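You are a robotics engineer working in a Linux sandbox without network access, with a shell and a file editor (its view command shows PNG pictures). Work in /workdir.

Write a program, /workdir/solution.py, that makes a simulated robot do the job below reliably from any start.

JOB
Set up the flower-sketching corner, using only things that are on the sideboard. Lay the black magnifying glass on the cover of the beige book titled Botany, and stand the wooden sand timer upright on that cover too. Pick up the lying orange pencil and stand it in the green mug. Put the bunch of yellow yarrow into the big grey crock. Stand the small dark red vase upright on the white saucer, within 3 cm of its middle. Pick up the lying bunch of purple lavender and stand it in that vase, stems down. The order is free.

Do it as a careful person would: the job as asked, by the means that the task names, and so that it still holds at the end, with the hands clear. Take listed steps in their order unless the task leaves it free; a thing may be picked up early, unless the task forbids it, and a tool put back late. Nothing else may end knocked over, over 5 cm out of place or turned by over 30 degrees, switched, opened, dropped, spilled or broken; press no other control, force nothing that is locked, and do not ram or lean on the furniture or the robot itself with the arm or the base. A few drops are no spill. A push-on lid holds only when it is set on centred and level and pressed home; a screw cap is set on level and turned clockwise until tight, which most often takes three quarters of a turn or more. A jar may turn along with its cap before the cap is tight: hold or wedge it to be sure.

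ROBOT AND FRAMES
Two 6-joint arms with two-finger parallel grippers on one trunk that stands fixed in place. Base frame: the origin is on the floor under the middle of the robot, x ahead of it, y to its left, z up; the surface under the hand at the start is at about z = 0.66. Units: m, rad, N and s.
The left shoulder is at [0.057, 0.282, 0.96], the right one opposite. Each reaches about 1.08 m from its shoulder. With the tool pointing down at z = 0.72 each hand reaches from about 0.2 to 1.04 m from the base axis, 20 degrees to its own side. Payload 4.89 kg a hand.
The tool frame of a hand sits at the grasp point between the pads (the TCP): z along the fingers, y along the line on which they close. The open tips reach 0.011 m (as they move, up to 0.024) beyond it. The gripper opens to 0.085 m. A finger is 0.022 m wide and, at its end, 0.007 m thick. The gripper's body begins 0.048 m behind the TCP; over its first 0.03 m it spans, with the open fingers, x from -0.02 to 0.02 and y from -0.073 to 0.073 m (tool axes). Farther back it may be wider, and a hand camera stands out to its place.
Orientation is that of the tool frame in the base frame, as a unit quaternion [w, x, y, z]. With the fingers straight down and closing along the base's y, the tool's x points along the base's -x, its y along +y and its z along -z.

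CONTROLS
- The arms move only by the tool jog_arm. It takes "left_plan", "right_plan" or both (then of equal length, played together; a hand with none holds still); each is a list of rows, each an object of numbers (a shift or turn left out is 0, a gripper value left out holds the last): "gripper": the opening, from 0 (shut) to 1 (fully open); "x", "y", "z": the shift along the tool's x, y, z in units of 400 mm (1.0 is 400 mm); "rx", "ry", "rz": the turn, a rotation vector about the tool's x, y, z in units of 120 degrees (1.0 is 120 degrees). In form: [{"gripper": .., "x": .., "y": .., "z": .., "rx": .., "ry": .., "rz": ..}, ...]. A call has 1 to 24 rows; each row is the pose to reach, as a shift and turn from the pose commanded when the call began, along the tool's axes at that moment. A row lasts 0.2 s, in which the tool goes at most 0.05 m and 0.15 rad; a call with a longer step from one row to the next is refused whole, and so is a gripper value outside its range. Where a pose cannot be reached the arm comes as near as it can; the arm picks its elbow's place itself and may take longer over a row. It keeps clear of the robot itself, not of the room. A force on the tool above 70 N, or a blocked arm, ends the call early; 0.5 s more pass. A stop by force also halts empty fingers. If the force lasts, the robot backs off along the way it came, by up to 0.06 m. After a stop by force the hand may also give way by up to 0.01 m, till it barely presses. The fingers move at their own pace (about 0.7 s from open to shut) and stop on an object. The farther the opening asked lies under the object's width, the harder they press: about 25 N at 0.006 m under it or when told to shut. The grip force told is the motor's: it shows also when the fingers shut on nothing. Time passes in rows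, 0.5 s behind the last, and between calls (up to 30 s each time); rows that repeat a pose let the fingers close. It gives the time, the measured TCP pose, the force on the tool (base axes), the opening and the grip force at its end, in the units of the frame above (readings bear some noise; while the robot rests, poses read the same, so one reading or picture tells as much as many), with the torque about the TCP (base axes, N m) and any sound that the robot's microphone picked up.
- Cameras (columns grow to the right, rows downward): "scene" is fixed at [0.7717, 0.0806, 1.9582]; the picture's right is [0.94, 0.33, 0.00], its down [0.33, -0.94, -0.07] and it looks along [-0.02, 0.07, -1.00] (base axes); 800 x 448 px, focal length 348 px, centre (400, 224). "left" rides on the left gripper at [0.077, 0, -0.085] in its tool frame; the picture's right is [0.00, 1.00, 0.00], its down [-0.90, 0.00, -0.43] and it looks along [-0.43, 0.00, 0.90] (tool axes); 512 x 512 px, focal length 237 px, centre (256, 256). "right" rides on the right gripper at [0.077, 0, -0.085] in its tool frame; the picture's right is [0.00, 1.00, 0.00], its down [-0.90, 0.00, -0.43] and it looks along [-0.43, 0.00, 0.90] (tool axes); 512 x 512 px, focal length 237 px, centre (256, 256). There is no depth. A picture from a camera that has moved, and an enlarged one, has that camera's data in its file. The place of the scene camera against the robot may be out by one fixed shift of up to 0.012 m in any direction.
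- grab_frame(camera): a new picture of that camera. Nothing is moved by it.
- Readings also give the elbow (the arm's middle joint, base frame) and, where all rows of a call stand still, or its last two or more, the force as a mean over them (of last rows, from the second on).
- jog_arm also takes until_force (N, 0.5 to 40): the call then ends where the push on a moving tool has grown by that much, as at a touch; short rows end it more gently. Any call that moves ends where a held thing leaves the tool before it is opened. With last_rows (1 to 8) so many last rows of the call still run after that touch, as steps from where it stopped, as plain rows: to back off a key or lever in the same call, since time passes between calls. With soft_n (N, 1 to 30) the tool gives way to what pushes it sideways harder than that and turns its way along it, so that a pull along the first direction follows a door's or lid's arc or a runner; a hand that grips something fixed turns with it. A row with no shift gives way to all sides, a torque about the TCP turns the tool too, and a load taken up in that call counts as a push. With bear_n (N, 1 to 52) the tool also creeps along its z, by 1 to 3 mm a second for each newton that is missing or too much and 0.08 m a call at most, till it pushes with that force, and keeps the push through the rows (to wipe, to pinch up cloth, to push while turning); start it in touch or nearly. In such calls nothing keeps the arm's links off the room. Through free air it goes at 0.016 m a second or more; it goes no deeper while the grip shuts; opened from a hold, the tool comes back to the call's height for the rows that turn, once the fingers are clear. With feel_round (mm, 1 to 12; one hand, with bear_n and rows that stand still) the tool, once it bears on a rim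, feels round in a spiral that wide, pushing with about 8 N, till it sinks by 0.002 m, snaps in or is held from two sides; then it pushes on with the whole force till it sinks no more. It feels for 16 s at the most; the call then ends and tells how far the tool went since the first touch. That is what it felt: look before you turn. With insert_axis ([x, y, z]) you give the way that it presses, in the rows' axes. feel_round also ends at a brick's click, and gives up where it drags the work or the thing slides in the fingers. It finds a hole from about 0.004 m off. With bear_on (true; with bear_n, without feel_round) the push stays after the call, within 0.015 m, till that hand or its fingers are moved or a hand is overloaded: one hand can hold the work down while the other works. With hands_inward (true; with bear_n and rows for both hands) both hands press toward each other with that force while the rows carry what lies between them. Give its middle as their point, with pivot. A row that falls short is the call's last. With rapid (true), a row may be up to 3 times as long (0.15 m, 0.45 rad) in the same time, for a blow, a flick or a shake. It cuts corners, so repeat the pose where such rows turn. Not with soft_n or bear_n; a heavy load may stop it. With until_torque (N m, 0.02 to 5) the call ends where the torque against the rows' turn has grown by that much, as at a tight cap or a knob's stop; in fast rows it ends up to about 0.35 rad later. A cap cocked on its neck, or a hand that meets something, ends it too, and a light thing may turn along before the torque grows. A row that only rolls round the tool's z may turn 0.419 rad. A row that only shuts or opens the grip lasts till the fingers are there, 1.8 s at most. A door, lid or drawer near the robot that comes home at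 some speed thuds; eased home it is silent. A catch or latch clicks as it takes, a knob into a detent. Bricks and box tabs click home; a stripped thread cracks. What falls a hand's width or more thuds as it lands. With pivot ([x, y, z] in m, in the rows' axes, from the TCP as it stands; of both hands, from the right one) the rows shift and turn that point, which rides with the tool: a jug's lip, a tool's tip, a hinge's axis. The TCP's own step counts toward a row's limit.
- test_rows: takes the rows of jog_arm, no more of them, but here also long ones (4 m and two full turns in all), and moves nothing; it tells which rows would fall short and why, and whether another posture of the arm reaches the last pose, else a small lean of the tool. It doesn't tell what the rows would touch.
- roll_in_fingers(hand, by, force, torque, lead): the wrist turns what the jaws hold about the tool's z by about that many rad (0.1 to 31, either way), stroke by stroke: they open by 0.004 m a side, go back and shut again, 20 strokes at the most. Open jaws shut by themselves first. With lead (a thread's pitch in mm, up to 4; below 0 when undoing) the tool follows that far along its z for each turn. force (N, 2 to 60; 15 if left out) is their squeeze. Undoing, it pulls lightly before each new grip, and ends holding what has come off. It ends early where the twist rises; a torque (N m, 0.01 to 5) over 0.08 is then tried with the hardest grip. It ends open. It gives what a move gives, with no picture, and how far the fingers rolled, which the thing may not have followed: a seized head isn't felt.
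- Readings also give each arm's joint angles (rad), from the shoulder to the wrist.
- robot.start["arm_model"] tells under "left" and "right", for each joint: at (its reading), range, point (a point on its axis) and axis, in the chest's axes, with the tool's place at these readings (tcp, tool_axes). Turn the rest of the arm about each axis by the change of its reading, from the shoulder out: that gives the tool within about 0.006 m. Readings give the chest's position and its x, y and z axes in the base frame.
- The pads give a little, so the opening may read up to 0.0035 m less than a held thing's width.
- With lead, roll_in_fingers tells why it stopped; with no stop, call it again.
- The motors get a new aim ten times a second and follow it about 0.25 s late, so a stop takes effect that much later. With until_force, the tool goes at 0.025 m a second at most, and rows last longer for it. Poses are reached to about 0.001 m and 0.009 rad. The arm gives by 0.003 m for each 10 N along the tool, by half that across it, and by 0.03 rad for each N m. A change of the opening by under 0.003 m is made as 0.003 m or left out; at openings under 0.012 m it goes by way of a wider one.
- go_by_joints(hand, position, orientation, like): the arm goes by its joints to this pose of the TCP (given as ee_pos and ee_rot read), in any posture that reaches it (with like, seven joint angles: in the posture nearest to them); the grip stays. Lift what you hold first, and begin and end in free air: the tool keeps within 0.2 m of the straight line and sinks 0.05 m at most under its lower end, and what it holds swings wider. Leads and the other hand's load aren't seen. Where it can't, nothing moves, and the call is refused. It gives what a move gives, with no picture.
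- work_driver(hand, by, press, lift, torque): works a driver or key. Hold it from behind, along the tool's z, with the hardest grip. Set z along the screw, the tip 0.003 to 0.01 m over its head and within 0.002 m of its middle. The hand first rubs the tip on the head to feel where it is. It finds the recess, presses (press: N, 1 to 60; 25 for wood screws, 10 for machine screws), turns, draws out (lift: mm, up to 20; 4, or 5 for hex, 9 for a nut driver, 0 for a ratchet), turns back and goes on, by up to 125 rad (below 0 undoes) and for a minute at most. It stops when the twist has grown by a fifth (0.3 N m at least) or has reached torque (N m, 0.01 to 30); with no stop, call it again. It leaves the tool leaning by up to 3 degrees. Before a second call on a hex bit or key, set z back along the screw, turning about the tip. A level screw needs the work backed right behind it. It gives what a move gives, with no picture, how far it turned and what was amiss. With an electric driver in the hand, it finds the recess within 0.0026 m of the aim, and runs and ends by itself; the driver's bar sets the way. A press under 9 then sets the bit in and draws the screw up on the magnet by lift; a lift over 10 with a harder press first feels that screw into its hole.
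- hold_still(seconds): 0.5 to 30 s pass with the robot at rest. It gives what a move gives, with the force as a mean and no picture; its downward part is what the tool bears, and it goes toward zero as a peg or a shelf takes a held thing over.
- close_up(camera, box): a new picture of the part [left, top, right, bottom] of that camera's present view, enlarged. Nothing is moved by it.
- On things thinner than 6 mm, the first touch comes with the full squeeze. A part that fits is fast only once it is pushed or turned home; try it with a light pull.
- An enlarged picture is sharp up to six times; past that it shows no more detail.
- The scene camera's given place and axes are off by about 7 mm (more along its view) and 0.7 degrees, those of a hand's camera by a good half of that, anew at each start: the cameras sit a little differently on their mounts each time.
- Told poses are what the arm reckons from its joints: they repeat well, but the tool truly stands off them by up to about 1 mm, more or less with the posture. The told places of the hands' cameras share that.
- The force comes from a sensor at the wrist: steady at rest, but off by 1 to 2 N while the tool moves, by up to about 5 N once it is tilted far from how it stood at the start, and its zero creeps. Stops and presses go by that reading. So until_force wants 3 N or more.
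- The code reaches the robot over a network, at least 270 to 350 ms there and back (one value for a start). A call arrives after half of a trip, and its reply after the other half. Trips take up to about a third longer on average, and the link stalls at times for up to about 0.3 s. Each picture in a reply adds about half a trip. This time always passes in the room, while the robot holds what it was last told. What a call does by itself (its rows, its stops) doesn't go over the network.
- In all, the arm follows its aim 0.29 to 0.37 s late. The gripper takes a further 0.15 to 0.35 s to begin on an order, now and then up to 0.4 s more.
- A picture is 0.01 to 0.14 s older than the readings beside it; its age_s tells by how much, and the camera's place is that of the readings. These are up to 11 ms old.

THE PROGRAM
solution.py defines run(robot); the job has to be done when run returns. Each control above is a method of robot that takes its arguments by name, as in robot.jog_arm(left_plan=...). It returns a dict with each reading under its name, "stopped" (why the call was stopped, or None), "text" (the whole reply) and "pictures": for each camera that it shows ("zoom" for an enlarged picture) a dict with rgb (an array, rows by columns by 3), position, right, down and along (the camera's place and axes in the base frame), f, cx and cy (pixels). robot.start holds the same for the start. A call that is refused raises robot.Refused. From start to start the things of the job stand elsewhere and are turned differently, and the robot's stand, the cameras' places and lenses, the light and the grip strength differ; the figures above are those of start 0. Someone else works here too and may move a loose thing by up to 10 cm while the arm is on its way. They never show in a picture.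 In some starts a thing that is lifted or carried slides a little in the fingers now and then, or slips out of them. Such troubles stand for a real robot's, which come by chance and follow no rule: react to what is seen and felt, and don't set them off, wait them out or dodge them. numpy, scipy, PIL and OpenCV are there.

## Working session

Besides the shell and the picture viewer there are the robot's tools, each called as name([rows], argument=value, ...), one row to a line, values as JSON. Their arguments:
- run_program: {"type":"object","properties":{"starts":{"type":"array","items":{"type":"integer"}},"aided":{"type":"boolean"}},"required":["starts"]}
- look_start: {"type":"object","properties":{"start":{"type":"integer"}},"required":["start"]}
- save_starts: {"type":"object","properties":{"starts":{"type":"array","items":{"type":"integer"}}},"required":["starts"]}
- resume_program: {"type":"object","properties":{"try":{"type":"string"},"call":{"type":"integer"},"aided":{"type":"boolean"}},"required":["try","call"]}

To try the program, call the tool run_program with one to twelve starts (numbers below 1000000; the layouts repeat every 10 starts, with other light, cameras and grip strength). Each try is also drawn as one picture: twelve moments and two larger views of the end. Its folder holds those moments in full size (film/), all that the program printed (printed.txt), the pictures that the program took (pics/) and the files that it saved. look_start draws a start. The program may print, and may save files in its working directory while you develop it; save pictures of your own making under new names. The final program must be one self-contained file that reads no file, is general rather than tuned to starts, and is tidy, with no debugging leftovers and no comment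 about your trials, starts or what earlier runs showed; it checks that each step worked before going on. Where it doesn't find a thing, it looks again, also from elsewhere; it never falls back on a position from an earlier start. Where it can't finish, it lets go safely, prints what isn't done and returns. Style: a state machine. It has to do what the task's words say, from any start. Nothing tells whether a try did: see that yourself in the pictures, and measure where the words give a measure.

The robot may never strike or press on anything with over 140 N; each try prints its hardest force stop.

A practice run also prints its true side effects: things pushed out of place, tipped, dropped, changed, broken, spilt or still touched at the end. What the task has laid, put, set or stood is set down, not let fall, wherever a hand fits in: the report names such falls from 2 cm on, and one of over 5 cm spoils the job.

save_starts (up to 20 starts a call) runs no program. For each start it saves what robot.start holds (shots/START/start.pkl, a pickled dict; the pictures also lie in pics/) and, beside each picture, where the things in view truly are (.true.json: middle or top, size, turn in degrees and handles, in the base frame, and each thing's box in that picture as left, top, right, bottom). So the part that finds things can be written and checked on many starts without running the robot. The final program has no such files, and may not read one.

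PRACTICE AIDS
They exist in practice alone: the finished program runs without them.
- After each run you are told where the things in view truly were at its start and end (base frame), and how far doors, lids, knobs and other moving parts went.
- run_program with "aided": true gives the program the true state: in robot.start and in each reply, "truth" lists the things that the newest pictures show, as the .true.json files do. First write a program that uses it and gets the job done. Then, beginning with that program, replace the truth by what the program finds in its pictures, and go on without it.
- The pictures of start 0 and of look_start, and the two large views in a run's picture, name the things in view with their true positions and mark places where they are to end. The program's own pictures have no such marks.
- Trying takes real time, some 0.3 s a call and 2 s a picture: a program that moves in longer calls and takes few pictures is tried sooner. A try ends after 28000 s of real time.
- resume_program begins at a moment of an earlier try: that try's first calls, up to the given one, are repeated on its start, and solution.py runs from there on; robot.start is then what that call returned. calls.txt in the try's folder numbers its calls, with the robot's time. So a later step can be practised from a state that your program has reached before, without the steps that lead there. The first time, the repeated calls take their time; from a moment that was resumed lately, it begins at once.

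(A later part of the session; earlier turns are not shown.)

```bash
cd /workdir; cat src/50_rig.py src/60_grasp.py
```

```text
# ---------------------------------------------------------------- the robot

class Rig:
    """The robot's controls in terms of poses in the base frame."""

    def __init__(self, robot):
        self.robot, self.reading = robot, robot.start
        self.aim = {arm: self.pose(arm) for arm in ARMS}
        self.asked = {arm: self.opening(arm) for arm in ARMS}
        self.camera_error = {}

    def pose(self, arm):
        rotation = Rotation.from_quat(np.roll(self.reading[arm + "_ee_rot"], -1))
        return Pose(np.array(self.reading[arm + "_ee_pos"], float), rotation.as_matrix())

    def joints(self, arm):
        return np.delete(np.array(self.reading[arm + "_joint angles"], float), 2)

    def opening(self, arm):
        return float(self.reading[arm + "_opening"])

    def squeeze(self, arm):
        return float(self.reading[arm + "_grasp_force"])

    def force(self, arm):
        return np.array(self.reading[arm + "_ft_force"], float)

    def _jog(self, arm, rows, **options):
        self.reading = self.robot.jog_arm(**{arm + "_plan": rows}, **options)
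        if self.reading["stopped"]:
            self.aim[arm] = self.pose(arm)
        return self.reading["stopped"]

    def follow(self, arm, poses, **options):
        """Goes through the poses, one row each. Returns why it stopped early, or None."""
        for first in range(0, len(poses), 24):
            steps = [self.aim[arm].inverse() @ pose for pose in poses[first:first + 24]]
            rows = [np.append(s.p / 0.4, Rotation.from_matrix(s.R).as_rotvec() / np.radians(120)) for s in steps]
            stopped = self._jog(arm, [dict(zip(("x", "y", "z", "rx", "ry", "rz"), row.tolist())) for row in rows], **options)
            if stopped:
                return stopped
            self.aim[arm] = poses[first + len(steps) - 1]
            if np.linalg.norm(self.aim[arm].p - self.pose(arm).p) > 0.02:
                self.aim[arm] = self.pose(arm)
                return "the arm fell short"
        return None

    def move(self, arm, pose, pace=0.025, **options):
        return self.follow(arm, self.aim[arm].line_to(pose, pace, 3 * pace), **options)

    def travel(self, arm, corners, pace):
        """Follows a route in joint space; pace is the longest step of a row."""
        for a, b in zip(corners, corners[1:]):
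            if a[4] * b[4] < 0:
                stopped = self._change_posture(arm, b)
            else:
                stopped = self.follow(arm, paced(self.aim[arm], tool_poses(arm, joint_line(a, b, 0.004)), pace))
            if stopped or np.abs(self.joints(arm) - b).max() > 0.15:
                return stopped or "the arm took another posture"
        return None

    def _change_posture(self, arm, q):
        pose = tool_poses(arm, q)[0]
        try:
            self.reading = self.robot.go_by_joints(
                hand=arm, position=pose.p.tolist(), like=np.insert(q, 2, 0.0).tolist(),
                orientation=np.roll(Rotation.from_matrix(pose.R).as_quat(), 1).tolist())
        except self.robot.Refused as refusal:
            return str(refusal)
        self.aim[arm] = self.pose(arm) if self.reading["stopped"] else pose
        return self.reading["stopped"]

    def set_opening(self, arm, width):
        self.asked[arm] = float(np.clip(width, 0, FULL_OPENING))
        return self._jog(arm, [{"gripper": self.asked[arm] / FULL_OPENING}])

    def rest(self, seconds=0.5):
        self.reading = self.robot.hold_still(seconds=seconds)

    def balls(self, arm):
        return arm_balls(arm, self.joints(arm), self.opening(arm))

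    def view_of(self, camera, picture):
        view = View.of(camera, picture).corrected(self.camera_error.get(camera, np.zeros(6)))
        for arm in ARMS:
            centres, radii = self.balls(arm)
            ahead = (centres - view.pose.p) @ view.pose.R[:, 2] > 0.015
            view.hide(centres[ahead], radii[ahead] + (0.0 if arm == camera else 0.006))
        if camera in ARMS:
            view.hide(self.pose(camera).apply([(0, y, -0.068) for y in (-0.02, 0, 0.02)]), np.full(3, 0.03))
        beam = [(x, y, 0.77) for x in np.arange(-0.11, 0.13, 0.047) for y in np.arange(-0.53, 0.54, 0.053)]
        view.hide(np.array(beam), np.full(len(beam), 0.045))
        return view

    def look(self, camera):
        return self.view_of(camera, self.robot.grab_frame(camera=camera)["pictures"][camera])

    def look_closely(self, view, points):
        """An enlarged picture of the part of a present view that holds the points."""
        pixels = view.pixels(points)
        low, high = pixels.min(axis=0), pixels.max(axis=0)
        half = np.clip(((high - low) / view.size).max(), 1 / 6, 1) * view.size / 2
        middle = np.clip((low + high) / 2, half, view.size - half)
        box = np.round(np.concatenate([middle - half, middle + half])).astype(int).tolist()
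        return self.view_of(view.camera, self.robot.close_up(camera=view.camera, box=box)["pictures"]["zoom"])


def paced(start, poses, pace):
    """Picks rows from closely spaced poses, so that the tool speeds up and slows down gently."""
    steps = [a.inverse() @ b for a, b in zip([start] + poses, poses)]
    way = np.cumsum([max(np.linalg.norm(s.p), Rotation.from_matrix(s.R).magnitude() / 3) for s in steps]) / pace
    count = int(way[-1]) + 2
    speeds = np.minimum(1, 0.5 * np.minimum(np.arange(1, count + 1), np.arange(count, 0, -1)))
    rows = np.searchsorted(way, np.cumsum(speeds) / speeds.sum() * way[-1] - 1e-9)
    return [poses[k] for k in np.minimum(rows, len(poses) - 1)]


# ---------------------------------------------------------------- grasps and set-downs

@dataclass(frozen=True)
class Grip:
    """How the fingers take a thing: their opening beforehand, its width between the pads, and the tips' height.

    A bunch is squeezed gently: first to `pinch` under its width, then on till the grip force is `force`.
    """
    opening: float
    width: float
    tip_height: float = None
    pinch: float = None
    force: float = None

    @property
    def gentle(self):
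        return self.pinch is not None


# The yarrow is lifted by its stems and passed to the other hand, which takes its heads and so can lower it to the
# crock's floor.
GRIP = {"magnifier": Grip(0.035, 0.007, 0.0008), "timer": Grip(0.06, 0.0335), "vase": Grip(0.062, 0.0355),
        "pencil": Grip(0.026, 0.008, -0.0004), "lavender": Grip(0.062, 0.0463, -0.0004, 0.003, 6.5),
        "stems": Grip(0.034, 0.0128, 0.0008, 0.0034, 7.0), "heads": Grip(0.08, 0.037, None, 0.0015, 8.0)}
# Where along a lying thing the pads go, and the cost of each lean of the tool toward its upper end (degrees).
LYING_GRASP = {"magnifier": (0.05, {0: 0.0, 10: 0.7, -10: 0.7, 20: 1.4, -20: 1.4, 35: 3.0, -35: 3.0}),
               "pencil": (0.125, {0: 0.0, 10: 0.7, 20: 1.4, -10: 2.0}),
               "lavender": (0.175, {10: 0.0, 20: 0.3, 0: 0.2, 30: 2.0, -10: 3.0}),
               "stems": (0.069, {10: 0.0, 0: 0.2, 20: 0.4, -10: 1.0, -20: 2.0})}
SIDE_LEANS = {0: 0.0, 3: 1.0, -3: 1.2, 5: 2.5, -5: 2.5, 9: 4.0, -9: 4.0}
HOVER, LIFT = 0.11, 0.07
PENCIL_REVERSED = Pose(LENGTH["pencil"] * X_AXIS, turn(np.pi * UP))
YAWS = np.radians(np.arange(0, 360, 15))


def retreat(hold):
    """How far the hand draws back after letting go; the lavender may tip toward it."""
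    return 0.1 if hold == "lavender" else 0.07


def tip_depth(R, opening):
    """How far the lowest edge of the finger tips lies below the TCP."""
    return -R[2, 2] * finger_reach(opening) + 0.011 * abs(R[2, 0]) + (opening / 2 + 0.006) * abs(R[2, 1])


def lying_grasp(hold, at, lean, side_lean, camera_side):
    """The tool leans toward the thing's upper end; the pads' edge on that side crosses the thing at `at`."""
    grip = GRIP[hold]
    R = turn(side_lean * X_AXIS) @ axes(-np.cos(lean) * UP - np.sin(lean) * X_AXIS, camera_side * X_AXIS)
    contact = np.array([at - 0.011 / np.cos(lean), 0, 0.01 if grip.gentle else 0.004])
    return Pose(contact + R[:, 2] / R[2, 2] * (grip.tip_height + tip_depth(R, grip.width) - contact[2]), R)


def grasps(hold):
    """Tool poses in the thing's frame, each with a cost."""
    if hold in ("timer", "vase"):
        height = {"timer": TIMER_HEIGHT - 0.006, "vase": VASE_HEIGHT - 0.004}[hold]
        return [(1.5 * abs(lean), Pose(height * UP, turn(yaw * UP) @ turn(lean * Y_AXIS) @ axes(-UP, X_AXIS)))
                for lean in np.radians([0, 20, -20, 40, -40]) for yaw in YAWS]
    if hold == "heads":
        return [(abs(lean), Pose(HEADS, turn(lean * UP) @ axes(-X_AXIS, side * Y_AXIS)))
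                for lean in np.radians([0, 14, -14, 27, -27, 36, -36]) for side in (1, -1)]
    at, leans = LYING_GRASP[hold]
    return [(leans[lean] + SIDE_LEANS[aside] + (GRIP[hold].gentle and side > 0), lying_grasp(hold, at, *np.radians([lean, aside]), side))
            for lean, aside, side in product(leans, SIDE_LEANS, (1, -1))]


def stood(name, foot, yaw, lean):
    """The pose of a lying thing that is stood with its lower end at foot, leaning away from the hand."""
    R = turn(yaw * UP) @ turn((lean - np.pi / 2) * Y_AXIS)
    return Pose(foot - AXIS_HEIGHT[name] * R[:, 2], R)


def places(name, hold, arm, scene):
    """Poses in which the thing is in its place, or is offered to the other hand, each with a cost."""
    board, holder = scene.board, scene.things[HOLDER[name]]
    if hold == "stems":
        middle = board.local(np.array([0.5, 0.0]))[0]
        spots = [board.point(middle + u, v, 0.1) for u in (-0.1, 0.0, 0.1, 0.2) for v in (-0.22, -0.29, -0.36)]
        others = np.array([pose.p for key, pose in scene.things.items() if key not in LENGTH])
        crowding = [ramp(distances(others, spot), 0.25, 0.1).sum() + ramp(board.inset(spot), 0.2, 0.1) for spot in spots]
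        return [(cost + 1 + SIDE[arm] * np.sin(yaw), stood(name, spot, yaw, 0.0)) for cost, spot in zip(crowding, spots) for yaw in YAWS]
    if HOLDER[name] == "book":
        middle = np.array([(LENS_TO_END - LENS_RADIUS) / 2 if name == "magnifier" else 0, 0, 0])
        spots = [(20 * (abs(x) + abs(y) - 0.035), holder.apply([x, y, 0])) for x in (0, -0.02, 0.02) for y in (-0.035, 0.035, -0.055, 0.055)]
        poses = [(cost, Pose(spot, turn(yaw * UP)) @ Pose(-middle, np.eye(3))) for cost, spot in spots for yaw in YAWS]
        return [(cost + 25 * abs(pose.R @ middle @ holder.R[:, 1]), pose) for cost, pose in poses
                if scene.on_cover(pose.apply(BODY[name][:, :3]), BODY[name][:, 3].max() + 0.012)]
    if name == "vase":
        return [(0.0, Pose(holder.p + SAUCER_FLOOR * UP, turn(yaw * UP))) for yaw in YAWS]
    if name == "pencil":
        return [(abs(lean - 0.3), stood(name, holder.p + MUG_FLOOR * UP - 0.04 * lean * heading(yaw), yaw, lean))
                for lean in (0.3, 0.15, 0.0) for yaw in YAWS]
    if name == "lavender":
        return [(0.0, stood(name, holder.p + VASE_FLOOR * UP, yaw, 0.0)) for yaw in YAWS]
    return [(abs(lean), stood(name, holder.p + CROCK_FLOOR * UP - 0.19 * np.sin(lean) * heading(yaw), yaw, lean))
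            for yaw in YAWS for lean in (0.0, 0.15, -0.15)]


def resting_places(name, board):
    """Poses anywhere on the top in which to put a thing back, each with a cost."""
    spots = [board.point(u, v) for u in np.arange(board.ends[0] + 0.2, board.ends[1] - 0.2, 0.07) for v in (-0.17, -0.25, -0.33)]
    turns = [(3 * abs(rise), turn(yaw * UP) @ turn(-rise * Y_AXIS)) for yaw in YAWS[::2]
             for rise in ((0.0, 0.3, -0.3, 0.7) if name in LENGTH else (0.0,))]
    body, poses = BODY[name], []
    for cost, R in turns:
        centres = body[:, :3] @ R.T
        offset = at_height(-centres.mean(axis=0), -(centres[:, 2] - body[:, 3]).min())
        poses += [(cost, Pose(spot + offset, R)) for spot in spots]
    return poses


def load_of(name, grasp):
    """Balls in the tool frame that cover the held thing."""
    return np.column_stack([grasp.inverse().apply(BODY[name][:, :3]), BODY[name][:, 3]])


def entries(name, hold, arm, scene, pose, grasp):
    """Tool poses clear of the holder from which a straight move leads to the set-down, the best first."""
    if hold == "stems":
        return [pose]
    rim = {"yarrow": CROCK_HEIGHT, "lavender": VASE_HEIGHT, "pencil": MUG_HEIGHT}.get(name, 0.02)
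    foot = (pose @ grasp.inverse()).p
    rise = scene.things[HOLDER[name]].p[2] + rim + 0.03 - foot[2]
    toward_arm = np.cross(UP, unit(at_height(shoulder(arm) - foot, 0)))
    leans = [turn(angle * toward_arm) for angle in ((0.0, 0.2, 0.4) if name == "yarrow" else (0.0,))]
    return [Pose(foot + rise * UP + lean @ (pose.p - foot), lean @ pose.R) for lean in leans]


def strain(q, room):
    """A cost for postures that are tight, stretched or near a joint's limit."""
    limits = np.minimum(q - JOINT_LOW, JOINT_HIGH - q).min(axis=-1)
    return (2 * ramp(room, 0.03, 0.0) + ramp(limits, 0.35, 0.0) + ramp(np.abs(q[..., 4]), 0.6, 0.2)
            + ramp(q[..., 2], 0.9, 0.25))


@dataclass
class SetDown:
    """The tool's pose at which it lets go, and the pose and posture from which it gets there on a straight way."""
    cost: float
    pose: Pose
    above: Pose
    q_above: np.ndarray


@dataclass
class Transfer:
    """A way to take one thing to its place; the grasp is given in the thing's frame."""
    name: str
    hold: str
    arm: str
    cost: float
    thing: Pose
    grasp: Pose
    q_hover: np.ndarray
    set_down: SetDown


class Planner:
    """Chooses among grasps and set-downs, with the idle arm taken to stand in the given postures."""

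    def __init__(self, scene, idle):
        self.scene, self.idle = scene, idle

    def space(self, arm, opening, without=(), load=None):
        return Space(self.scene.board, self.scene.tubes(without), arm, self.idle[other(arm)], opening, load)

    def supposing(self, name, pose):
        return Planner(replace(self.scene, things={**self.scene.things, name: pose}), self.idle)

    def beneath(self, name):
        """The thing itself and what it rests on: the pads may touch these."""
        height = self.scene.things[name].p[2] - self.scene.board.z
        return [name, "book"] if abs(height - BOOK_TOP) < 0.005 else [name]

    def transfers(self, name, hold, present, count=3):
        """The best few transfers, cheapest first; present gives the posture of each arm that may be used."""
        thing, grip = self.scene.things[name], GRIP[hold]
        frames = [thing, thing @ PENCIL_REVERSED] if name == "pencil" else [thing]
        options = [(cost, frame, grasp) for frame in frames for cost, grasp in grasps(hold)]
        poses = [frame @ grasp for _, frame, grasp in options]
        ranked = []
        for arm in present:
            for flip in (1, -1):
                q = joints_for(arm, poses, flip)
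                room = self.space(arm, grip.opening, self.beneath(name)).room(q, touching=True)
                cost = strain(q, room) + 0.12 * np.abs(q - present[arm]).sum(axis=1) + (flip * present[arm][4] < 0)
                ranked += [(options[k][0] + cost[k], arm, flip, k) for k in np.flatnonzero(room > 0.002)]
        found, tried = [], {}
        for cost, arm, flip, k in sorted(ranked):
            tried[arm, flip] = tried.get((arm, flip), 0) + 1
            if len(found) >= count and cost > sorted(t.cost for t in found)[count - 1] or tried[arm, flip] > 12:
                continue
            transfer = self._complete(name, hold, arm, flip, cost, *options[k][1:])
            found += [transfer] if transfer else []
        return sorted(found, key=lambda transfer: transfer.cost)[:count]

    def _complete(self, name, hold, arm, flip, cost, thing, grasp):
        pose, grip, without = thing @ grasp, GRIP[hold], self.beneath(name)
        q_in, room_in = self.space(arm, grip.opening, without).track(pose.line_to(pose.backed(HOVER), 0.02), flip, True)
        q_up, room_up = self.space(arm, grip.width, without).track(pose.line_to(pose.shifted(LIFT * UP), 0.02), flip, True)
        down = self.set_down(name, hold, arm, grasp, q_up[-1]) if min(room_in, room_up) > 0.002 else None
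        return down and Transfer(name, hold, arm, cost + down.cost, thing, grasp, q_in[-1], down)

    def _spaces(self, name, hold, arm, grasp, without):
        """The space of the hand as it opens, and as it carries the thing."""
        opened = self.space(arm, min(GRIP[hold].width + 0.016, FULL_OPENING), [name] + ["book"] * ("book" in without))
        return opened, self.space(arm, GRIP[hold].width, [name, *without], load_of(name, grasp))

    @staticmethod
    def _holders(name):
        """What the carried thing comes to touch; the yarrow has to pass the crock's rim."""
        return [] if name == "yarrow" else [HOLDER[name], HOLDER.get(HOLDER[name])]

    @staticmethod
    def _ranked(arm, options, spaces, start):
        """The best of the tool poses (cost, pose) at which the hand has room, in the wrist posture of start."""
        q = joints_for(arm, [pose for _, pose in options], np.sign(start[4]))
        rough = np.array([cost for cost, _ in options]) + 0.2 * np.abs(q - start).sum(axis=1)
        usable = np.flatnonzero(~np.isnan(rough))
        if not len(usable):
            return []
        chain = arm_chain(arm, q[usable])
        room = np.min([space.hand_room(chain["p"], chain["R"], True)[0] for space in spaces], axis=0)
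        costs = rough[usable] + strain(q[usable], room)
        return [(costs[k], options[usable[k]][1]) for k in np.argsort(costs) if room[k] > 0.002][:25]

    @staticmethod
    def _checked(hold, cost, pose, above, spaces, flip):
        """The set-down, if the way in and the way back are free."""
        if spaces[0].track(pose.line_to(pose.backed(retreat(hold)), 0.02), flip, True)[1] < 0.002:
            return None
        q, room = spaces[1].track(pose.line_to(above, 0.02), flip, True)
        return SetDown(cost, pose, above, q[-1]) if room > 0.002 and q[-1, 2] > 0.45 else None

    def set_down(self, name, hold, arm, grasp, start):
        """The best set-down for a held thing, or None."""
        spaces = self._spaces(name, hold, arm, grasp, self._holders(name))
        options = [(cost, place @ grasp) for cost, place in places(name, hold, arm, self.scene)]
        for cost, pose in self._ranked(arm, options, spaces, start):
            for above in entries(name, hold, arm, self.scene, pose, grasp):
                down = self._checked(hold, cost, pose, above, spaces, np.sign(start[4]))
                if down and (hold != "stems" or self.takeover(name, arm, down.q_above, grasp)):
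                    return down
        return None

    def corrected(self, transfer, grasp, shift):
        """The transfer's set-down for a changed grasp and a shifted holder, or None."""
        down, change = transfer.set_down, transfer.grasp.inverse() @ grasp
        spaces = self._spaces(transfer.name, transfer.hold, transfer.arm, grasp, self._holders(transfer.name))
        pose, above = (pose.shifted(shift) @ change for pose in (down.pose, down.above))
        return self._checked(transfer.hold, down.cost, pose, above, spaces, np.sign(down.q_above[4]))

    def put_back(self, transfer, start):
        """A set-down on any free part of the top, or None."""
        spaces = self._spaces(transfer.name, transfer.hold, transfer.arm, transfer.grasp, [])
        options = [(cost, place @ transfer.grasp) for cost, place in resting_places(transfer.name, self.scene.board)]
        downs = (self._checked(transfer.hold, cost, pose, pose.shifted(LIFT * UP), spaces, np.sign(start[4]))
                 for cost, pose in self._ranked(transfer.arm, options, spaces, start))
        return next(filter(None, downs), None)

    def takeover(self, name, giver, q, grasp):
        """A transfer by which the other hand takes the yarrow from the giver in that posture, or None."""
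        planner = Planner(self.scene, {**self.idle, giver: q}).supposing(name, tool_poses(giver, q)[0] @ grasp.inverse())
        return next(iter(planner.transfers(name, "heads", {other(giver): self.idle[other(giver)]}, 1)), None)


def parking_posture(space, arm, eye):
    """A raised and folded posture that has room and hides little of the top from a camera at eye."""
    q = np.array([[swing, lean, bend, lean + bend, np.pi / 2, roll] for swing in (-0.6, -0.9, -1.2, -1.5)
                  for lean, bend in ((-0.55, 2.0), (-0.5, 1.6), (-0.4, 1.3)) for roll in (0.0, -1.0, 1.0)])
    top = board_grid(space.board, 0.04).points(space.board.z + 0.05).reshape(-1, 3)
    hidden = np.array([blocked(eye, top, *arm_balls(arm, row)).mean() for row in q])
    return q[np.argmin(hidden + 5 * ramp(space.room(q), 0.07, 0.0) + 0.01 * np.abs(q - [-0.9, -0.5, 1.6, 1.1, 1.6, 0]).sum(axis=1))]


SIGHT = unit([-0.15, 0.0, 1.0])         # the tool direction in which the fingers leave the camera a wide view


def viewpoints(target, distance, tilts):
    """Tool poses from which the hand's camera sees the target from that far, with the tool tilted by these angles."""
    leans = [turn(tilt * heading(a)) for tilt in tilts for a in (YAWS[::2] if tilt else [0.0])]
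    turns = [lean @ axes(-UP, heading(yaw)) for lean in leans for yaw in YAWS[::2]]
    return [Pose(target - R @ (distance * SIGHT + CAMERA_MOUNT.p), R) for R in turns]
```

```bash
cd /workdir; cat src/65_crew.py
```

```text
# ---------------------------------------------------------------- moving about and looking

def must(stopped):
    if stopped:
        raise Setback(stopped)


def corners_round(point, half):
    return [point + half * side for side in np.vstack([np.eye(3), -np.eye(3)])]


class Skills:
    """What the states are made of: safe moves, ways to look at things, and the work of the fingers."""

    def __init__(self, robot):
        self.rig, self.rng = Rig(robot), np.random.default_rng(0)
        self.scene, self.parking, self.held = None, {}, {}

    def planner(self):
        return Planner(self.scene, {arm: self.rig.joints(arm) for arm in ARMS})

    def way(self, arm, q):
        """A free route to the posture, or None; what the arm holds stays over the top where that can be."""
        start, transfer = self.rig.joints(arm), self.held.get(arm)
        if not transfer:
            space = self.planner().space(arm, self.rig.opening(arm))
            return space.route(start, q, self.rng) or space.route(start, q, self.rng, margin=0.01)
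        space = self.planner().space(arm, self.rig.opening(arm), [transfer.name], load_of(transfer.name, transfer.grasp))
        upright = None if transfer.name in LENGTH else transfer.grasp.R[2]
        return space.route(start, q, self.rng, upright, 0.09) or space.route(start, q, self.rng, upright, margin=0.012)

    def go(self, arm, q, may_ask=True):
        """Moves the arm to a posture; if it finds no way, an empty other arm makes room for it."""
        if np.abs(self.rig.joints(arm) - q).max() < 0.01:
            return
        corners = self.way(arm, q)
        if corners is None and may_ask and other(arm) not in self.held:
            self.go(other(arm), self.parking[other(arm)], may_ask=False)
            corners = self.way(arm, q)
        if corners is None:
            raise Setback(f"no free way for the {arm} arm")
        must(self.rig.travel(arm, corners, 0.028 if arm in self.held else 0.042))

    def park(self, arm):
        self.go(arm, self.parking[arm])

    def spaces_to_come(self, arm):
        """The arm's space while the other one sets down what it holds, and draws back."""
        transfer = self.held.get(other(arm))
        if not transfer:
            return []
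        down = transfer.set_down
        q = joints_for(transfer.arm, [down.pose, down.pose.backed(retreat(transfer.hold))], np.sign(down.q_above[4]))
        return [Planner(self.scene, {transfer.arm: row}).space(arm, self.rig.opening(arm)) for row in q if not np.isnan(row).any()]

    def aim_camera(self, arm, poses, costs):
        """Takes the empty hand to the best of these poses, and tells whether it got there."""
        start, space = self.rig.joints(arm), self.planner().space(arm, self.rig.opening(arm))
        q = np.vstack([joints_for(arm, poses, flip) for flip in (1, -1)])
        rough = np.tile(costs, 2) + 0.15 * np.abs(q - start).sum(axis=1) + 1.5 * (q[:, 4] * start[4] < 0)
        best = np.argsort(rough)[:min(300, np.count_nonzero(~np.isnan(rough)))]
        room = np.min([space.room(q[best]) for space in [space] + self.spaces_to_come(arm)], axis=0)
        for k in sorted(np.flatnonzero(room > 0.025), key=lambda k: rough[best[k]] + strain(q[best[k]], room[k] / 2))[:3]:
            corners = space.route(self.rig.joints(arm), q[best[k]], self.rng)
            if corners and not self.rig.travel(arm, corners, 0.042):
                return True
        return False

    def watch(self, arm, targets, avoided, elevation, half):
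        """A close picture of the targets by the empty hand's camera, from across the avoided lines of sight."""
        middle, tilt = np.mean(targets, axis=0), np.arccos(elevation)
        poses = [pose for distance in (0.3, 0.42, 0.55) for pose in viewpoints(middle, distance, tilt * np.array([0.5, 0.8, 1.05]))]
        eyes = np.array([(pose @ CAMERA_MOUNT).p for pose in poses])
        sights = unit(eyes - middle)
        costs = 3 * np.linalg.norm(eyes - middle, axis=1) + 3 * np.abs(sights[:, 2] - elevation)
        for line in avoided:
            costs += 4 * (sights @ unit(line)) ** 2 + 2 * (sights[:, :2] @ unit(line)[:2]) ** 2
        centres, radii = self.rig.balls(other(arm))
        if "crock" in self.scene.things and gap(middle, self.scene.things["crock"].p) > 0.1:
            centres = np.vstack([centres, self.scene.things["crock"].p + np.outer([0.08, 0.14, 0.2], UP)])
            radii = np.append(radii, [0.105] * 3)
        for target in targets:
            costs += 4 * blocked(eyes, target + 0.02 * unit(eyes - target), centres, radii + 0.008)
        if self.rig.opening(arm) < 0.07:
            self.rig.set_opening(arm, FULL_OPENING)
        if not self.aim_camera(arm, poses, costs):
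            return []
        return [self.rig.look_closely(self.rig.look(arm), corners_round(middle, half))]

    def glimpses(self, arm, point):
        """Ever more pictures of a place: by the hand as it stands, by the scene camera, then from two new sides."""
        if arm:
            yield self.rig.look(arm)
        yield self.rig.look_closely(self.rig.look("scene"), corners_round(point, 0.2))
        free, avoided = [arm for arm in ARMS if arm not in self.held], []
        for _ in range(2 * bool(free)):
            watcher = arm if arm in free else min(free, key=lambda arm: gap(shoulder(arm), point))
            for view in self.watch(watcher, [point], avoided, 0.92, 0.22):
                avoided.append(view.pose.p - point)
                yield view

    def relocate(self, name, arm, known=()):
        """Looks for a thing round where it was, notes where it is, and returns how far it has moved."""
        old, views = self.scene.things[name], list(known)
        new = find_near(name, views, old) if views else None
        middle = old.apply([LOOKS[name].middle, 0, CROCK_HEIGHT if name == "crock" else 0.04])
        glimpses = self.glimpses(arm, middle)
        while new is None:
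            views.append(next(glimpses, None))
            if views[-1] is None:
                raise Missing(name)
            new = find_near(name, views[-1:], old) or (len(views) > 1 and find_near(name, views, old)) or None
        self.scene.things[name] = new
        return displacement(name, old, new)

    def has_gone(self, name, arm):
        """Whether the thing's place shows without it, to this hand's camera or else to the scene camera."""
        pose = self.scene.things[name]
        for view in islice(self.glimpses(arm, pose.p), 2):
            found = match_in_place(name, view, pose, 0.1)
            if found.visible > 0.3:
                return found.fit < 0.6 * LOOKS[name].least
        return False

    def overview(self):
        """The scene camera's pictures of the whole top, with the empty hands out of the way."""
        for arm in ARMS:
            if arm not in self.held:
                self.park(arm)
        whole, board = self.rig.look("scene"), self.scene.board
        edges = np.linspace(board.ends[0] - 0.1, board.ends[1] - 0.15, 4)
        return [whole] + [self.rig.look_closely(whole, [board.point(u, v, h) for u in pair for v in (0, -board.depth) for h in (0, 0.12)])
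                          for pair in zip(edges, edges[1:])]

    def sweep(self, arm, shifts, yaws):
        """Pictures by the hand from above the top, at these distances to its own side."""
        board, views = self.scene.board, []
        self.park(other(arm))
        middle = board.local(np.array([0.45, 0.22 * SIDE[arm]]))[0]
        for shift, yaw in zip(shifts, yaws):
            poses = viewpoints(board.point(middle + shift * SIDE[arm], -0.26), 0.42, [0.0, 0.25])
            costs = np.array([20 * (1 + pose.R[2, 2]) + 2 * (1 + pose.R[:, 0] @ heading(yaw)) for pose in poses])
            if self.aim_camera(arm, poses, costs):
                views.append(self.rig.look(arm))
        return views

    def feel_for_top(self, arm, pose, grip):
        """Lowers the open fingers till they touch the top, and returns the grasp pose at the height felt."""
        rig = self.rig
        spare = grip.tip_height + tip_depth(pose.R, grip.width) - tip_depth(pose.R, grip.opening)
        touch = pose.shifted(-spare * UP)
        rig.move(arm, pose.shifted(max(0.004 - spare, 0) * UP), 0.005, until_force=5)
        for _ in range(2):
            if not rig.move(arm, touch.shifted(-0.007 * UP), 0.001, until_force=4):
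                raise Setback("the top was not felt")
            error = rig.pose(arm).p[2] - touch.p[2]
            if error < 0.004:
                break
        else:
            raise Setback("a finger landed on something")
        must(rig.move(arm, pose.shifted(error * UP), 0.004))
        return pose.shifted(error * UP)

    def squeeze_gently(self, arm, grip):
        """Closes on a bunch till the squeeze holds it, which is well under what breaks it.

        The fingers cannot make small steps, so they get a little narrower by way of a wider opening.
        """
        rig, asked = self.rig, grip.width - grip.pinch
        for _ in range(6):
            rig.set_opening(arm, asked)
            rig.rest()
            if rig.squeeze(arm) >= grip.force or rig.opening(arm) - asked > 0.0032 or asked < 0.4 * grip.width:
                return
            if rig.squeeze(arm) > 2.5:
                rig.set_opening(arm, asked + 0.0035)
                asked -= 0.0013
            else:
                asked -= 0.0034

    def close_on(self, arm, grip):
        rig = self.rig
        if grip.gentle:
            self.squeeze_gently(arm, grip)
        else:
            rig.set_opening(arm, 0.0)
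        if abs(rig.opening(arm) - grip.width) > (0.3 * grip.width if grip.gentle else 0.004) or rig.squeeze(arm) < 3:
            raise Setback("the fingers did not close on the thing as expected")

    def holds(self, arm):
        """Whether the fingers still have the thing; a gentle grip that has gone slack is tightened by the least step."""
        rig, grip = self.rig, GRIP[self.held[arm].hold]
        if grip.gentle and rig.squeeze(arm) < 3:
            rig.rest(1.0)
            if rig.squeeze(arm) < 3:
                rig.set_opening(arm, rig.asked[arm] - 0.00305)
                rig.rest()
        return rig.squeeze(arm) > 1.5 and rig.opening(arm) > 0.5 * grip.width

    def check_hold(self, arm):
        if not self.holds(arm):
            raise Setback("the thing has left the fingers")

    def lower(self, arm, pose, beyond):
        """Lowers the held thing to the pose, or a little beyond, till it is borne. Returns the height left to go.

        The force reading wavers while the arm moves, so an early stop counts only if it comes twice at one height.
        """
        rig, limit, last = self.rig, 4.0, np.inf
        for goal, pace in ((pose.shifted(0.008 * UP), 0.004), (pose.shifted(-beyond * UP), 0.0012)):
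            while rig.move(arm, goal, pace, until_force=limit):
                self.check_hold(arm)
                left = rig.pose(arm).p[2] - pose.p[2]
                if left < 0.003 or last - left < 0.002:
                    return left
                limit, last = min(limit + 1.0, 7.0), left
        return rig.pose(arm).p[2] - pose.p[2]

    def release(self, arm):
        """Opens the fingers and draws the hand back."""
        rig, transfer = self.rig, self.held.pop(arm)
        self.scene.things[transfer.name] = rig.pose(arm) @ transfer.grasp.inverse()
        rig.set_opening(arm, rig.opening(arm) + 0.018)
        rig.move(arm, rig.aim[arm].backed(retreat(transfer.hold)), 0.012)
```

```bash
cd /workdir; cat src/70_job.py
```

```text
# ---------------------------------------------------------------- the job

class State(Enum):
    (SURVEY, CHOOSE, SEARCH, APPROACH, GRASP, CARRY, HAND_OVER, ALIGN, SET_DOWN, CHECK, RECOVER, PUT_BACK, REVIEW,
     DONE) = range(14)


LEEWAY = {"lavender": 0.002, "pencil": 0.008, "yarrow": 0.03}       # how far a lower end may be off as it goes in
BEYOND = {"lavender": 0.003, "pencil": 0.016, "yarrow": 0.012}      # how far below its holder's floor it is felt for
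LEAST_DEPTH = {"lavender": 0.05, "pencil": 0.03, "yarrow": 0.05}    # how far above its holder's floor it may be let go


class Job(Skills):
    """The state machine. Each state's method returns the next state or raises Setback."""

    FAILURES, STEPS = 6, 400

    def __init__(self, robot):
        super().__init__(robot)
        self.failures = dict.fromkeys(HOLDER, 0)
        self.name, self.transfer = None, None       # the thing that is being dealt with, and how
        self.wanted = None                          # the thing to search for
        self.given_up, self.reviews = set(), 0

    def run(self):
        state = State.SURVEY
        for step in range(self.STEPS + 10):
            if step == self.STEPS:
                self.given_up.update(HOLDER)
                state = State.PUT_BACK if self.held else State.REVIEW
            try:
                state = getattr(self, state.name.lower())()
            except Setback as setback:
                print(f"{state.name.lower()}: {setback}")
                self.wanted = setback.name if isinstance(setback, Missing) else None
                state = State.DONE if state in (State.SURVEY, State.REVIEW) else State.RECOVER
            if state is State.DONE:
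                break
        for name in HOLDER:
            if self.scene is None or name not in self.scene.placed:
                print("Not done:", WORDS[name])

    def survey(self):
        """Finds the sideboard, the cameras' true places, and the things."""
        rig = self.rig
        views = [rig.view_of(camera, rig.robot.start["pictures"][camera]) for camera in ("scene", *ARMS)]
        board = find_board(views, SURFACE_HEIGHT)
        spots = [board.point(u, v) for u in np.arange(board.ends[0] - 0.15, board.ends[1], 0.12) for v in (-0.1, -0.25, -0.38)]
        spots = [spot for spot in spots if min(gap(spot, shoulder(arm)) for arm in ARMS) > 0.36]
        self.scene = Scene(board, clutter=[(*spot[:2], -1, 0.1, board.z + 0.25) for spot in spots])
        for arm in ARMS:
            self.parking[arm] = parking_posture(self.planner().space(arm, FULL_OPENING), arm, views[0].pose.p)
        for arm in ARMS:
            views += self.sweep(arm, (0.12, 0.0, -0.12), (1.3, -1.3, 0.3))
        views += self.overview()
        rig.camera_error = calibrate(views, board)
        views = [view.corrected(rig.camera_error[view.camera]) for view in views]
        self.scene.board = board = find_board(views, SURFACE_HEIGHT)
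        for name in LOOKS:
            self.note(name, views)
        places_along = [board.local(pose.p)[0] + side for pose in self.scene.things.values() for side in (-0.1, 0.1)]
        board.ends = (min(board.ends[0], *places_along), max(board.ends[1], *places_along))
        self.scene.clutter = find_clutter(views, self.scene)
        return State.CHOOSE

    def note(self, name, views):
        """Searches the views for a thing, on the top and on the book, and tells whether it was found."""
        scene, board = self.scene, self.scene.board
        heights = [BOOK_TOP] if name == "book" else [0.0, BOOK_TOP] if name in BODY else [0.0]
        for height in heights:
            pose = find_anywhere(name, views, board, board.z + height)
            if pose and name in BODY and abs(scene.support(name, pose) - pose.p[2]) > 0.001:
                pose = find_near(name, views, Pose(at_height(pose.p, scene.support(name, pose)), pose.R), 0.05)
            if pose:
                scene.things[name] = pose
                return True
        return False

    def choose(self):
        """Picks the next thing whose holder is ready, and a way to take it there."""
        scene, present = self.scene, {arm: self.rig.joints(arm) for arm in ARMS}
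        for name, holder in HOLDER.items():
            if name in scene.placed or {name, holder} & self.given_up or (holder in HOLDER and holder not in scene.placed):
                continue
            self.name, self.transfer = name, None
            self.wanted = next((needed for needed in (name, holder) if needed not in scene.things), None)
            if self.wanted:
                return State.SEARCH
            if name not in LENGTH and scene.rests_in_place(name):
                scene.placed.add(name)
                continue
            transfers = Planner(scene, self.parking).transfers(name, "stems" if name == "yarrow" else name, present)
            if transfers:
                self.transfer = transfers[self.failures[name] // 2 % len(transfers)]
                scene.things[name] = self.transfer.thing
                return State.APPROACH
        return State.REVIEW

    def search(self):
        """Looks all over the sideboard for a thing that is not where it was."""
        name, scene = self.wanted, self.scene
        scene.things.pop(name, None)
        scene.placed -= {name} | {held for held in HOLDER if HOLDER[held] == name}
        views = self.overview()
        for arm in (None, *ARMS):
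            if arm:
                views += self.sweep(arm, (0.3, 0.1, -0.1), (0.3, -0.6, 1.0))
            if self.note(name, views):
                scene.clutter = [tube for tube in scene.clutter
                                 if all(gap(tube, own) > own[3] + 0.03 for own in tubes_of(name, scene.things[name]))]
                return State.CHOOSE
        if name in LENGTH and HOLDER[name] in scene.things and self.is_in_place(name, None):
            scene.things[name] = scene.things[HOLDER[name]]
            scene.placed.add(name)
        else:
            print(f"the {name} cannot be found")
            self.given_up.add(name)
        return State.CHOOSE

    def approach(self):
        """Takes the open hand over the thing and looks at it from there."""
        transfer, rig = self.transfer, self.rig
        name, arm = transfer.name, transfer.arm
        if not self.held:
            self.park(other(arm))
        self.go(arm, transfer.q_hover)
        if transfer.hold == "heads":
            rig.set_opening(arm, FULL_OPENING)
            self.check_hold(other(arm))
            self.scene.things[name] = find_heads(rig.look(arm), self.scene.things[name]) or self.scene.things[name]
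        else:
            rig.set_opening(arm, FULL_OPENING if rig.opening(arm) > 0.08 else GRIP[transfer.hold].opening)
            if self.relocate(name, arm) > 0.015:
                return State.CHOOSE
            self.go(arm, transfer.q_hover)
        must(rig.set_opening(arm, GRIP[transfer.hold].opening))
        return State.GRASP

    def reach_down(self):
        """Lowers the open fingers round the thing. Returns the tool's pose."""
        rig, name, arm, grip = self.rig, self.transfer.name, self.transfer.arm, GRIP[self.transfer.hold]
        pose = self.scene.things[name] @ self.transfer.grasp
        must(rig.move(arm, pose.backed(0.05), 0.015))
        if self.held or not self.has_gone(name, arm):
            if grip.tip_height is None:
                must(rig.move(arm, pose, 0.005, until_force=5))
            else:
                pose = self.feel_for_top(arm, pose, grip)
            if self.held or not self.has_gone(name, arm):
                return pose
        raise Setback(f"the {name} has been moved")

    def grasp(self):
        """Closes the fingers on the thing, has the other hand let go of it if need be, and lifts it."""
        rig, transfer = self.rig, self.transfer
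        name, arm, grip = transfer.name, transfer.arm, GRIP[transfer.hold]
        pose = self.reach_down()
        self.close_on(arm, grip)
        thing = self.scene.things[name]
        if grip.gentle and not self.held:
            thing = find_gripped(name, rig.look(arm), thing)
        transfer.grasp = thing.inverse() @ pose
        if self.held:
            self.release(other(arm))
        self.held[arm] = transfer
        self.check_hold(arm)
        must(rig.move(arm, pose.shifted(0.015 * UP), 0.005))
        must(rig.move(arm, pose.shifted(LIFT * UP), 0.014))
        self.check_hold(arm)
        return State.CARRY

    def carry(self):
        """Takes the thing to just above its place, or to where the other hand takes it over."""
        transfer = self.transfer
        name, arm = transfer.name, transfer.arm
        down = self.planner().set_down(name, transfer.hold, arm, transfer.grasp, self.rig.joints(arm))
        if down is None or transfer.hold == "heads":
            self.park(other(arm))
            down = self.planner().set_down(name, transfer.hold, arm, transfer.grasp, self.rig.joints(arm))
        if down is None:
            self.failures[name] += 1
            return State.PUT_BACK
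        transfer.set_down = down
        self.go(arm, down.q_above)
        self.check_hold(arm)
        return State.HAND_OVER if transfer.hold == "stems" else State.ALIGN

    def hand_over(self):
        name, giver = self.transfer.name, self.transfer.arm
        self.scene.things[name] = self.held_pose()
        takeover = self.planner().takeover(name, giver, self.rig.joints(giver), self.transfer.grasp)
        if takeover is None:
            raise Setback("the other hand cannot take over")
        self.transfer = takeover
        return State.APPROACH

    def align(self):
        """Sees where the holder is now, and how a long thing hangs in the fingers, and corrects for both."""
        rig, transfer = self.rig, self.transfer
        name, arm, holder = transfer.name, transfer.arm, HOLDER[transfer.name]
        views, sights = self.watch_lower_end() if name in LENGTH else ([], [])
        for _ in range(4):
            tool, before, grasp, off = rig.pose(arm), self.scene.things[holder], transfer.grasp, 0.0
            if sights:
                thing = hanging_pose(name, sights, self.held_pose(), tool)
                off = float(np.linalg.norm(thing.p - self.held_pose().p))
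                grasp = thing.inverse() @ tool if off > LEEWAY[name] else grasp
            self.relocate(holder, arm, views)
            shift = self.scene.things[holder].p - before.p
            down = self.planner().corrected(transfer, grasp, shift)
            transfer.grasp = grasp
            if np.linalg.norm(shift) > 0.02 or (down and np.linalg.norm(down.above.p - tool.p) > 0.05):
                return State.CARRY
            if down is None:
                self.park(other(arm))
                raise Setback(f"there is no room to lower the {name} here")
            transfer.set_down = down
            must(rig.move(arm, down.above, 0.008))
            if not sights or max(off, np.linalg.norm(shift)) < 2 * LEEWAY[name]:
                return State.SET_DOWN
            views = [rig.look_closely(rig.look(other(arm)), corners_round(self.held_pose().p, 0.12))]
            sights = self.sights(views)
        raise Setback(f"the {name} does not keep still")

    def held_pose(self):
        return self.rig.pose(self.transfer.arm) @ self.transfer.grasp.inverse()

    def sights(self, views):
        name, tool = self.transfer.name, self.rig.pose(self.transfer.arm)
        return list(filter(None, (sight_lower_end(name, view, self.held_pose(), tool) for view in views)))

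    def watch_lower_end(self):
        """Pictures by the other hand and what they show: across the pads, and for the lavender from a second side."""
        name, arm, tool = self.transfer.name, self.transfer.arm, self.rig.pose(self.transfer.arm)
        end = self.held_pose().apply(AXIS_HEIGHT[name] * UP)
        needed = 2 if name == "lavender" else 1
        first = tool.R[:, {"yarrow": 0, "lavender": 1, "pencil": 2}[name]]
        views, sights = [], []
        for _ in range(2 * needed):
            avoided = [view.pose.p - end for view in views] or [first]
            new = self.watch(other(arm), [end + 0.04 * UP, end - 0.03 * UP], avoided, 0.55, 0.12)
            views, sights = views + new, sights + self.sights(new)
            if len(sights) >= needed or not new:
                break
        if name == "lavender" and len(sights) < needed:
            raise Setback("the other hand cannot see the lavender's stems")
        self.check_hold(arm)
        return views, sights

    def set_down(self):
        """Lowers the thing till it is borne and, if its holder is still there, lets go."""
        name, arm, holder = self.transfer.name, self.transfer.arm, HOLDER[self.transfer.name]
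        self.lower_into_place()
        if self.has_gone(holder, other(arm) if name in LENGTH else arm):
            must(self.rig.move(arm, self.transfer.set_down.above, 0.008))
            if self.relocate(holder, arm) > 0.01:
                return State.CARRY
            self.lower_into_place()
        self.release(arm)
        return State.CHECK

    def lower_into_place(self):
        name, arm = self.transfer.name, self.transfer.arm
        if self.lower(arm, self.transfer.set_down.pose, BEYOND.get(name, 0.008)) > LEAST_DEPTH.get(name, 0.025):
            raise Setback(f"the {name} met something on its way down")

    def check(self):
        """Makes sure by sight that the thing is in its place."""
        name, arm = self.transfer.name, self.transfer.arm
        if name not in LENGTH:
            pose = self.scene.things[name]
            self.scene.things[name] = Pose(at_height(pose.p, self.scene.support(name, pose)), turn(azimuth(pose.R[:, 0]) * UP))
        if self.is_in_place(name, arm):
            self.scene.placed.add(name)
            return State.CHOOSE
        raise Missing(name)

    def is_in_place(self, name, arm):
        if name not in LENGTH:
            self.relocate(name, arm)
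            return self.scene.rests_in_place(name)
        holder = self.scene.things[HOLDER[name]]
        self.scene.placed.add(name)
        seen = any(shows_in_holder(name, view, holder) for view in self.glimpses(arm, holder.p + LENGTH[name] * UP))
        self.scene.placed.discard(name)
        return seen

    def recover(self):
        """After a setback: frees the hands, and goes on with what is still held or looks for what is not."""
        rig, name = self.rig, self.name
        self.failures[name] += 1
        if self.failures[name] >= self.FAILURES:
            self.given_up.add(name)
        if self.failures[name] >= 3 * self.FAILURES:
            return State.DONE
        for arm in [arm for arm in self.held if not self.holds(arm)]:
            self.scene.things[name] = rig.pose(arm) @ self.held.pop(arm).grasp.inverse()
        if self.transfer:
            self.draw_back(self.transfer)
        if self.held:
            self.transfer = next(iter(self.held.values()))
            return State.PUT_BACK if self.wanted or name in self.given_up or self.failures[name] % 3 == 0 else State.CARRY
        self.wanted = self.wanted or name
        return State.SEARCH

    def draw_back(self, transfer):
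        """Takes the hand straight back out of a tight place."""
        rig, arm = self.rig, transfer.arm
        tool, down = rig.pose(arm), transfer.set_down
        if arm in self.held:
            if gap(tool.p, down.above.p) < 0.08 and tool.p[2] < down.above.p[2]:
                rig.move(arm, down.above, 0.008)
            elif tool.p[2] < self.scene.board.z + LIFT:
                rig.move(arm, tool.shifted(LIFT * UP), 0.01)
            return
        rig.set_opening(arm, max(rig.opening(arm), GRIP[transfer.hold].opening))
        behind = tool.backed(retreat(transfer.hold))
        q = joints_for(arm, [tool, behind], np.sign(rig.joints(arm)[4]))
        room, room_behind = self.planner().space(arm, rig.opening(arm)).room(q)
        if room < 0.02 and room_behind > room:
            rig.move(arm, behind, 0.012, until_force=10)

    def put_back(self):
        """Sets the held thing down on a free part of the top."""
        arm, transfer = next(iter(self.held.items()))
        self.park(other(arm))
        down = self.planner().put_back(transfer, self.rig.joints(arm))
        if down:
            self.go(arm, down.q_above)
        self.lower(arm, down.pose if down else Pose(at_height(self.rig.pose(arm).p, self.scene.board.z), self.rig.aim[arm].R), 0.008)
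        self.release(arm)
        if self.wanted:
            self.scene.things.pop(self.wanted, None)
        self.wanted = transfer.name
        return State.SEARCH

    def review(self):
        """With the hands out of the way, makes sure that all that was placed is still there."""
        scene = self.scene
        for arm in ARMS:
            self.park(arm)
        self.reviews += 1
        for name in [name for name in HOLDER if name in scene.placed and (name, True) != ("vase", "lavender" in scene.placed)]:
            try:
                there = self.is_in_place(name, None)
            except Missing:
                there = False
            if there:
                scene.placed.add(name)
            elif self.reviews < 3:
                self.name, self.transfer, self.wanted = name, None, name
                return State.SEARCH
            else:
                scene.placed.discard(name)
        for arm in ARMS:
            self.park(arm)
        return State.DONE


def run(robot):
    Job(robot).run()
```

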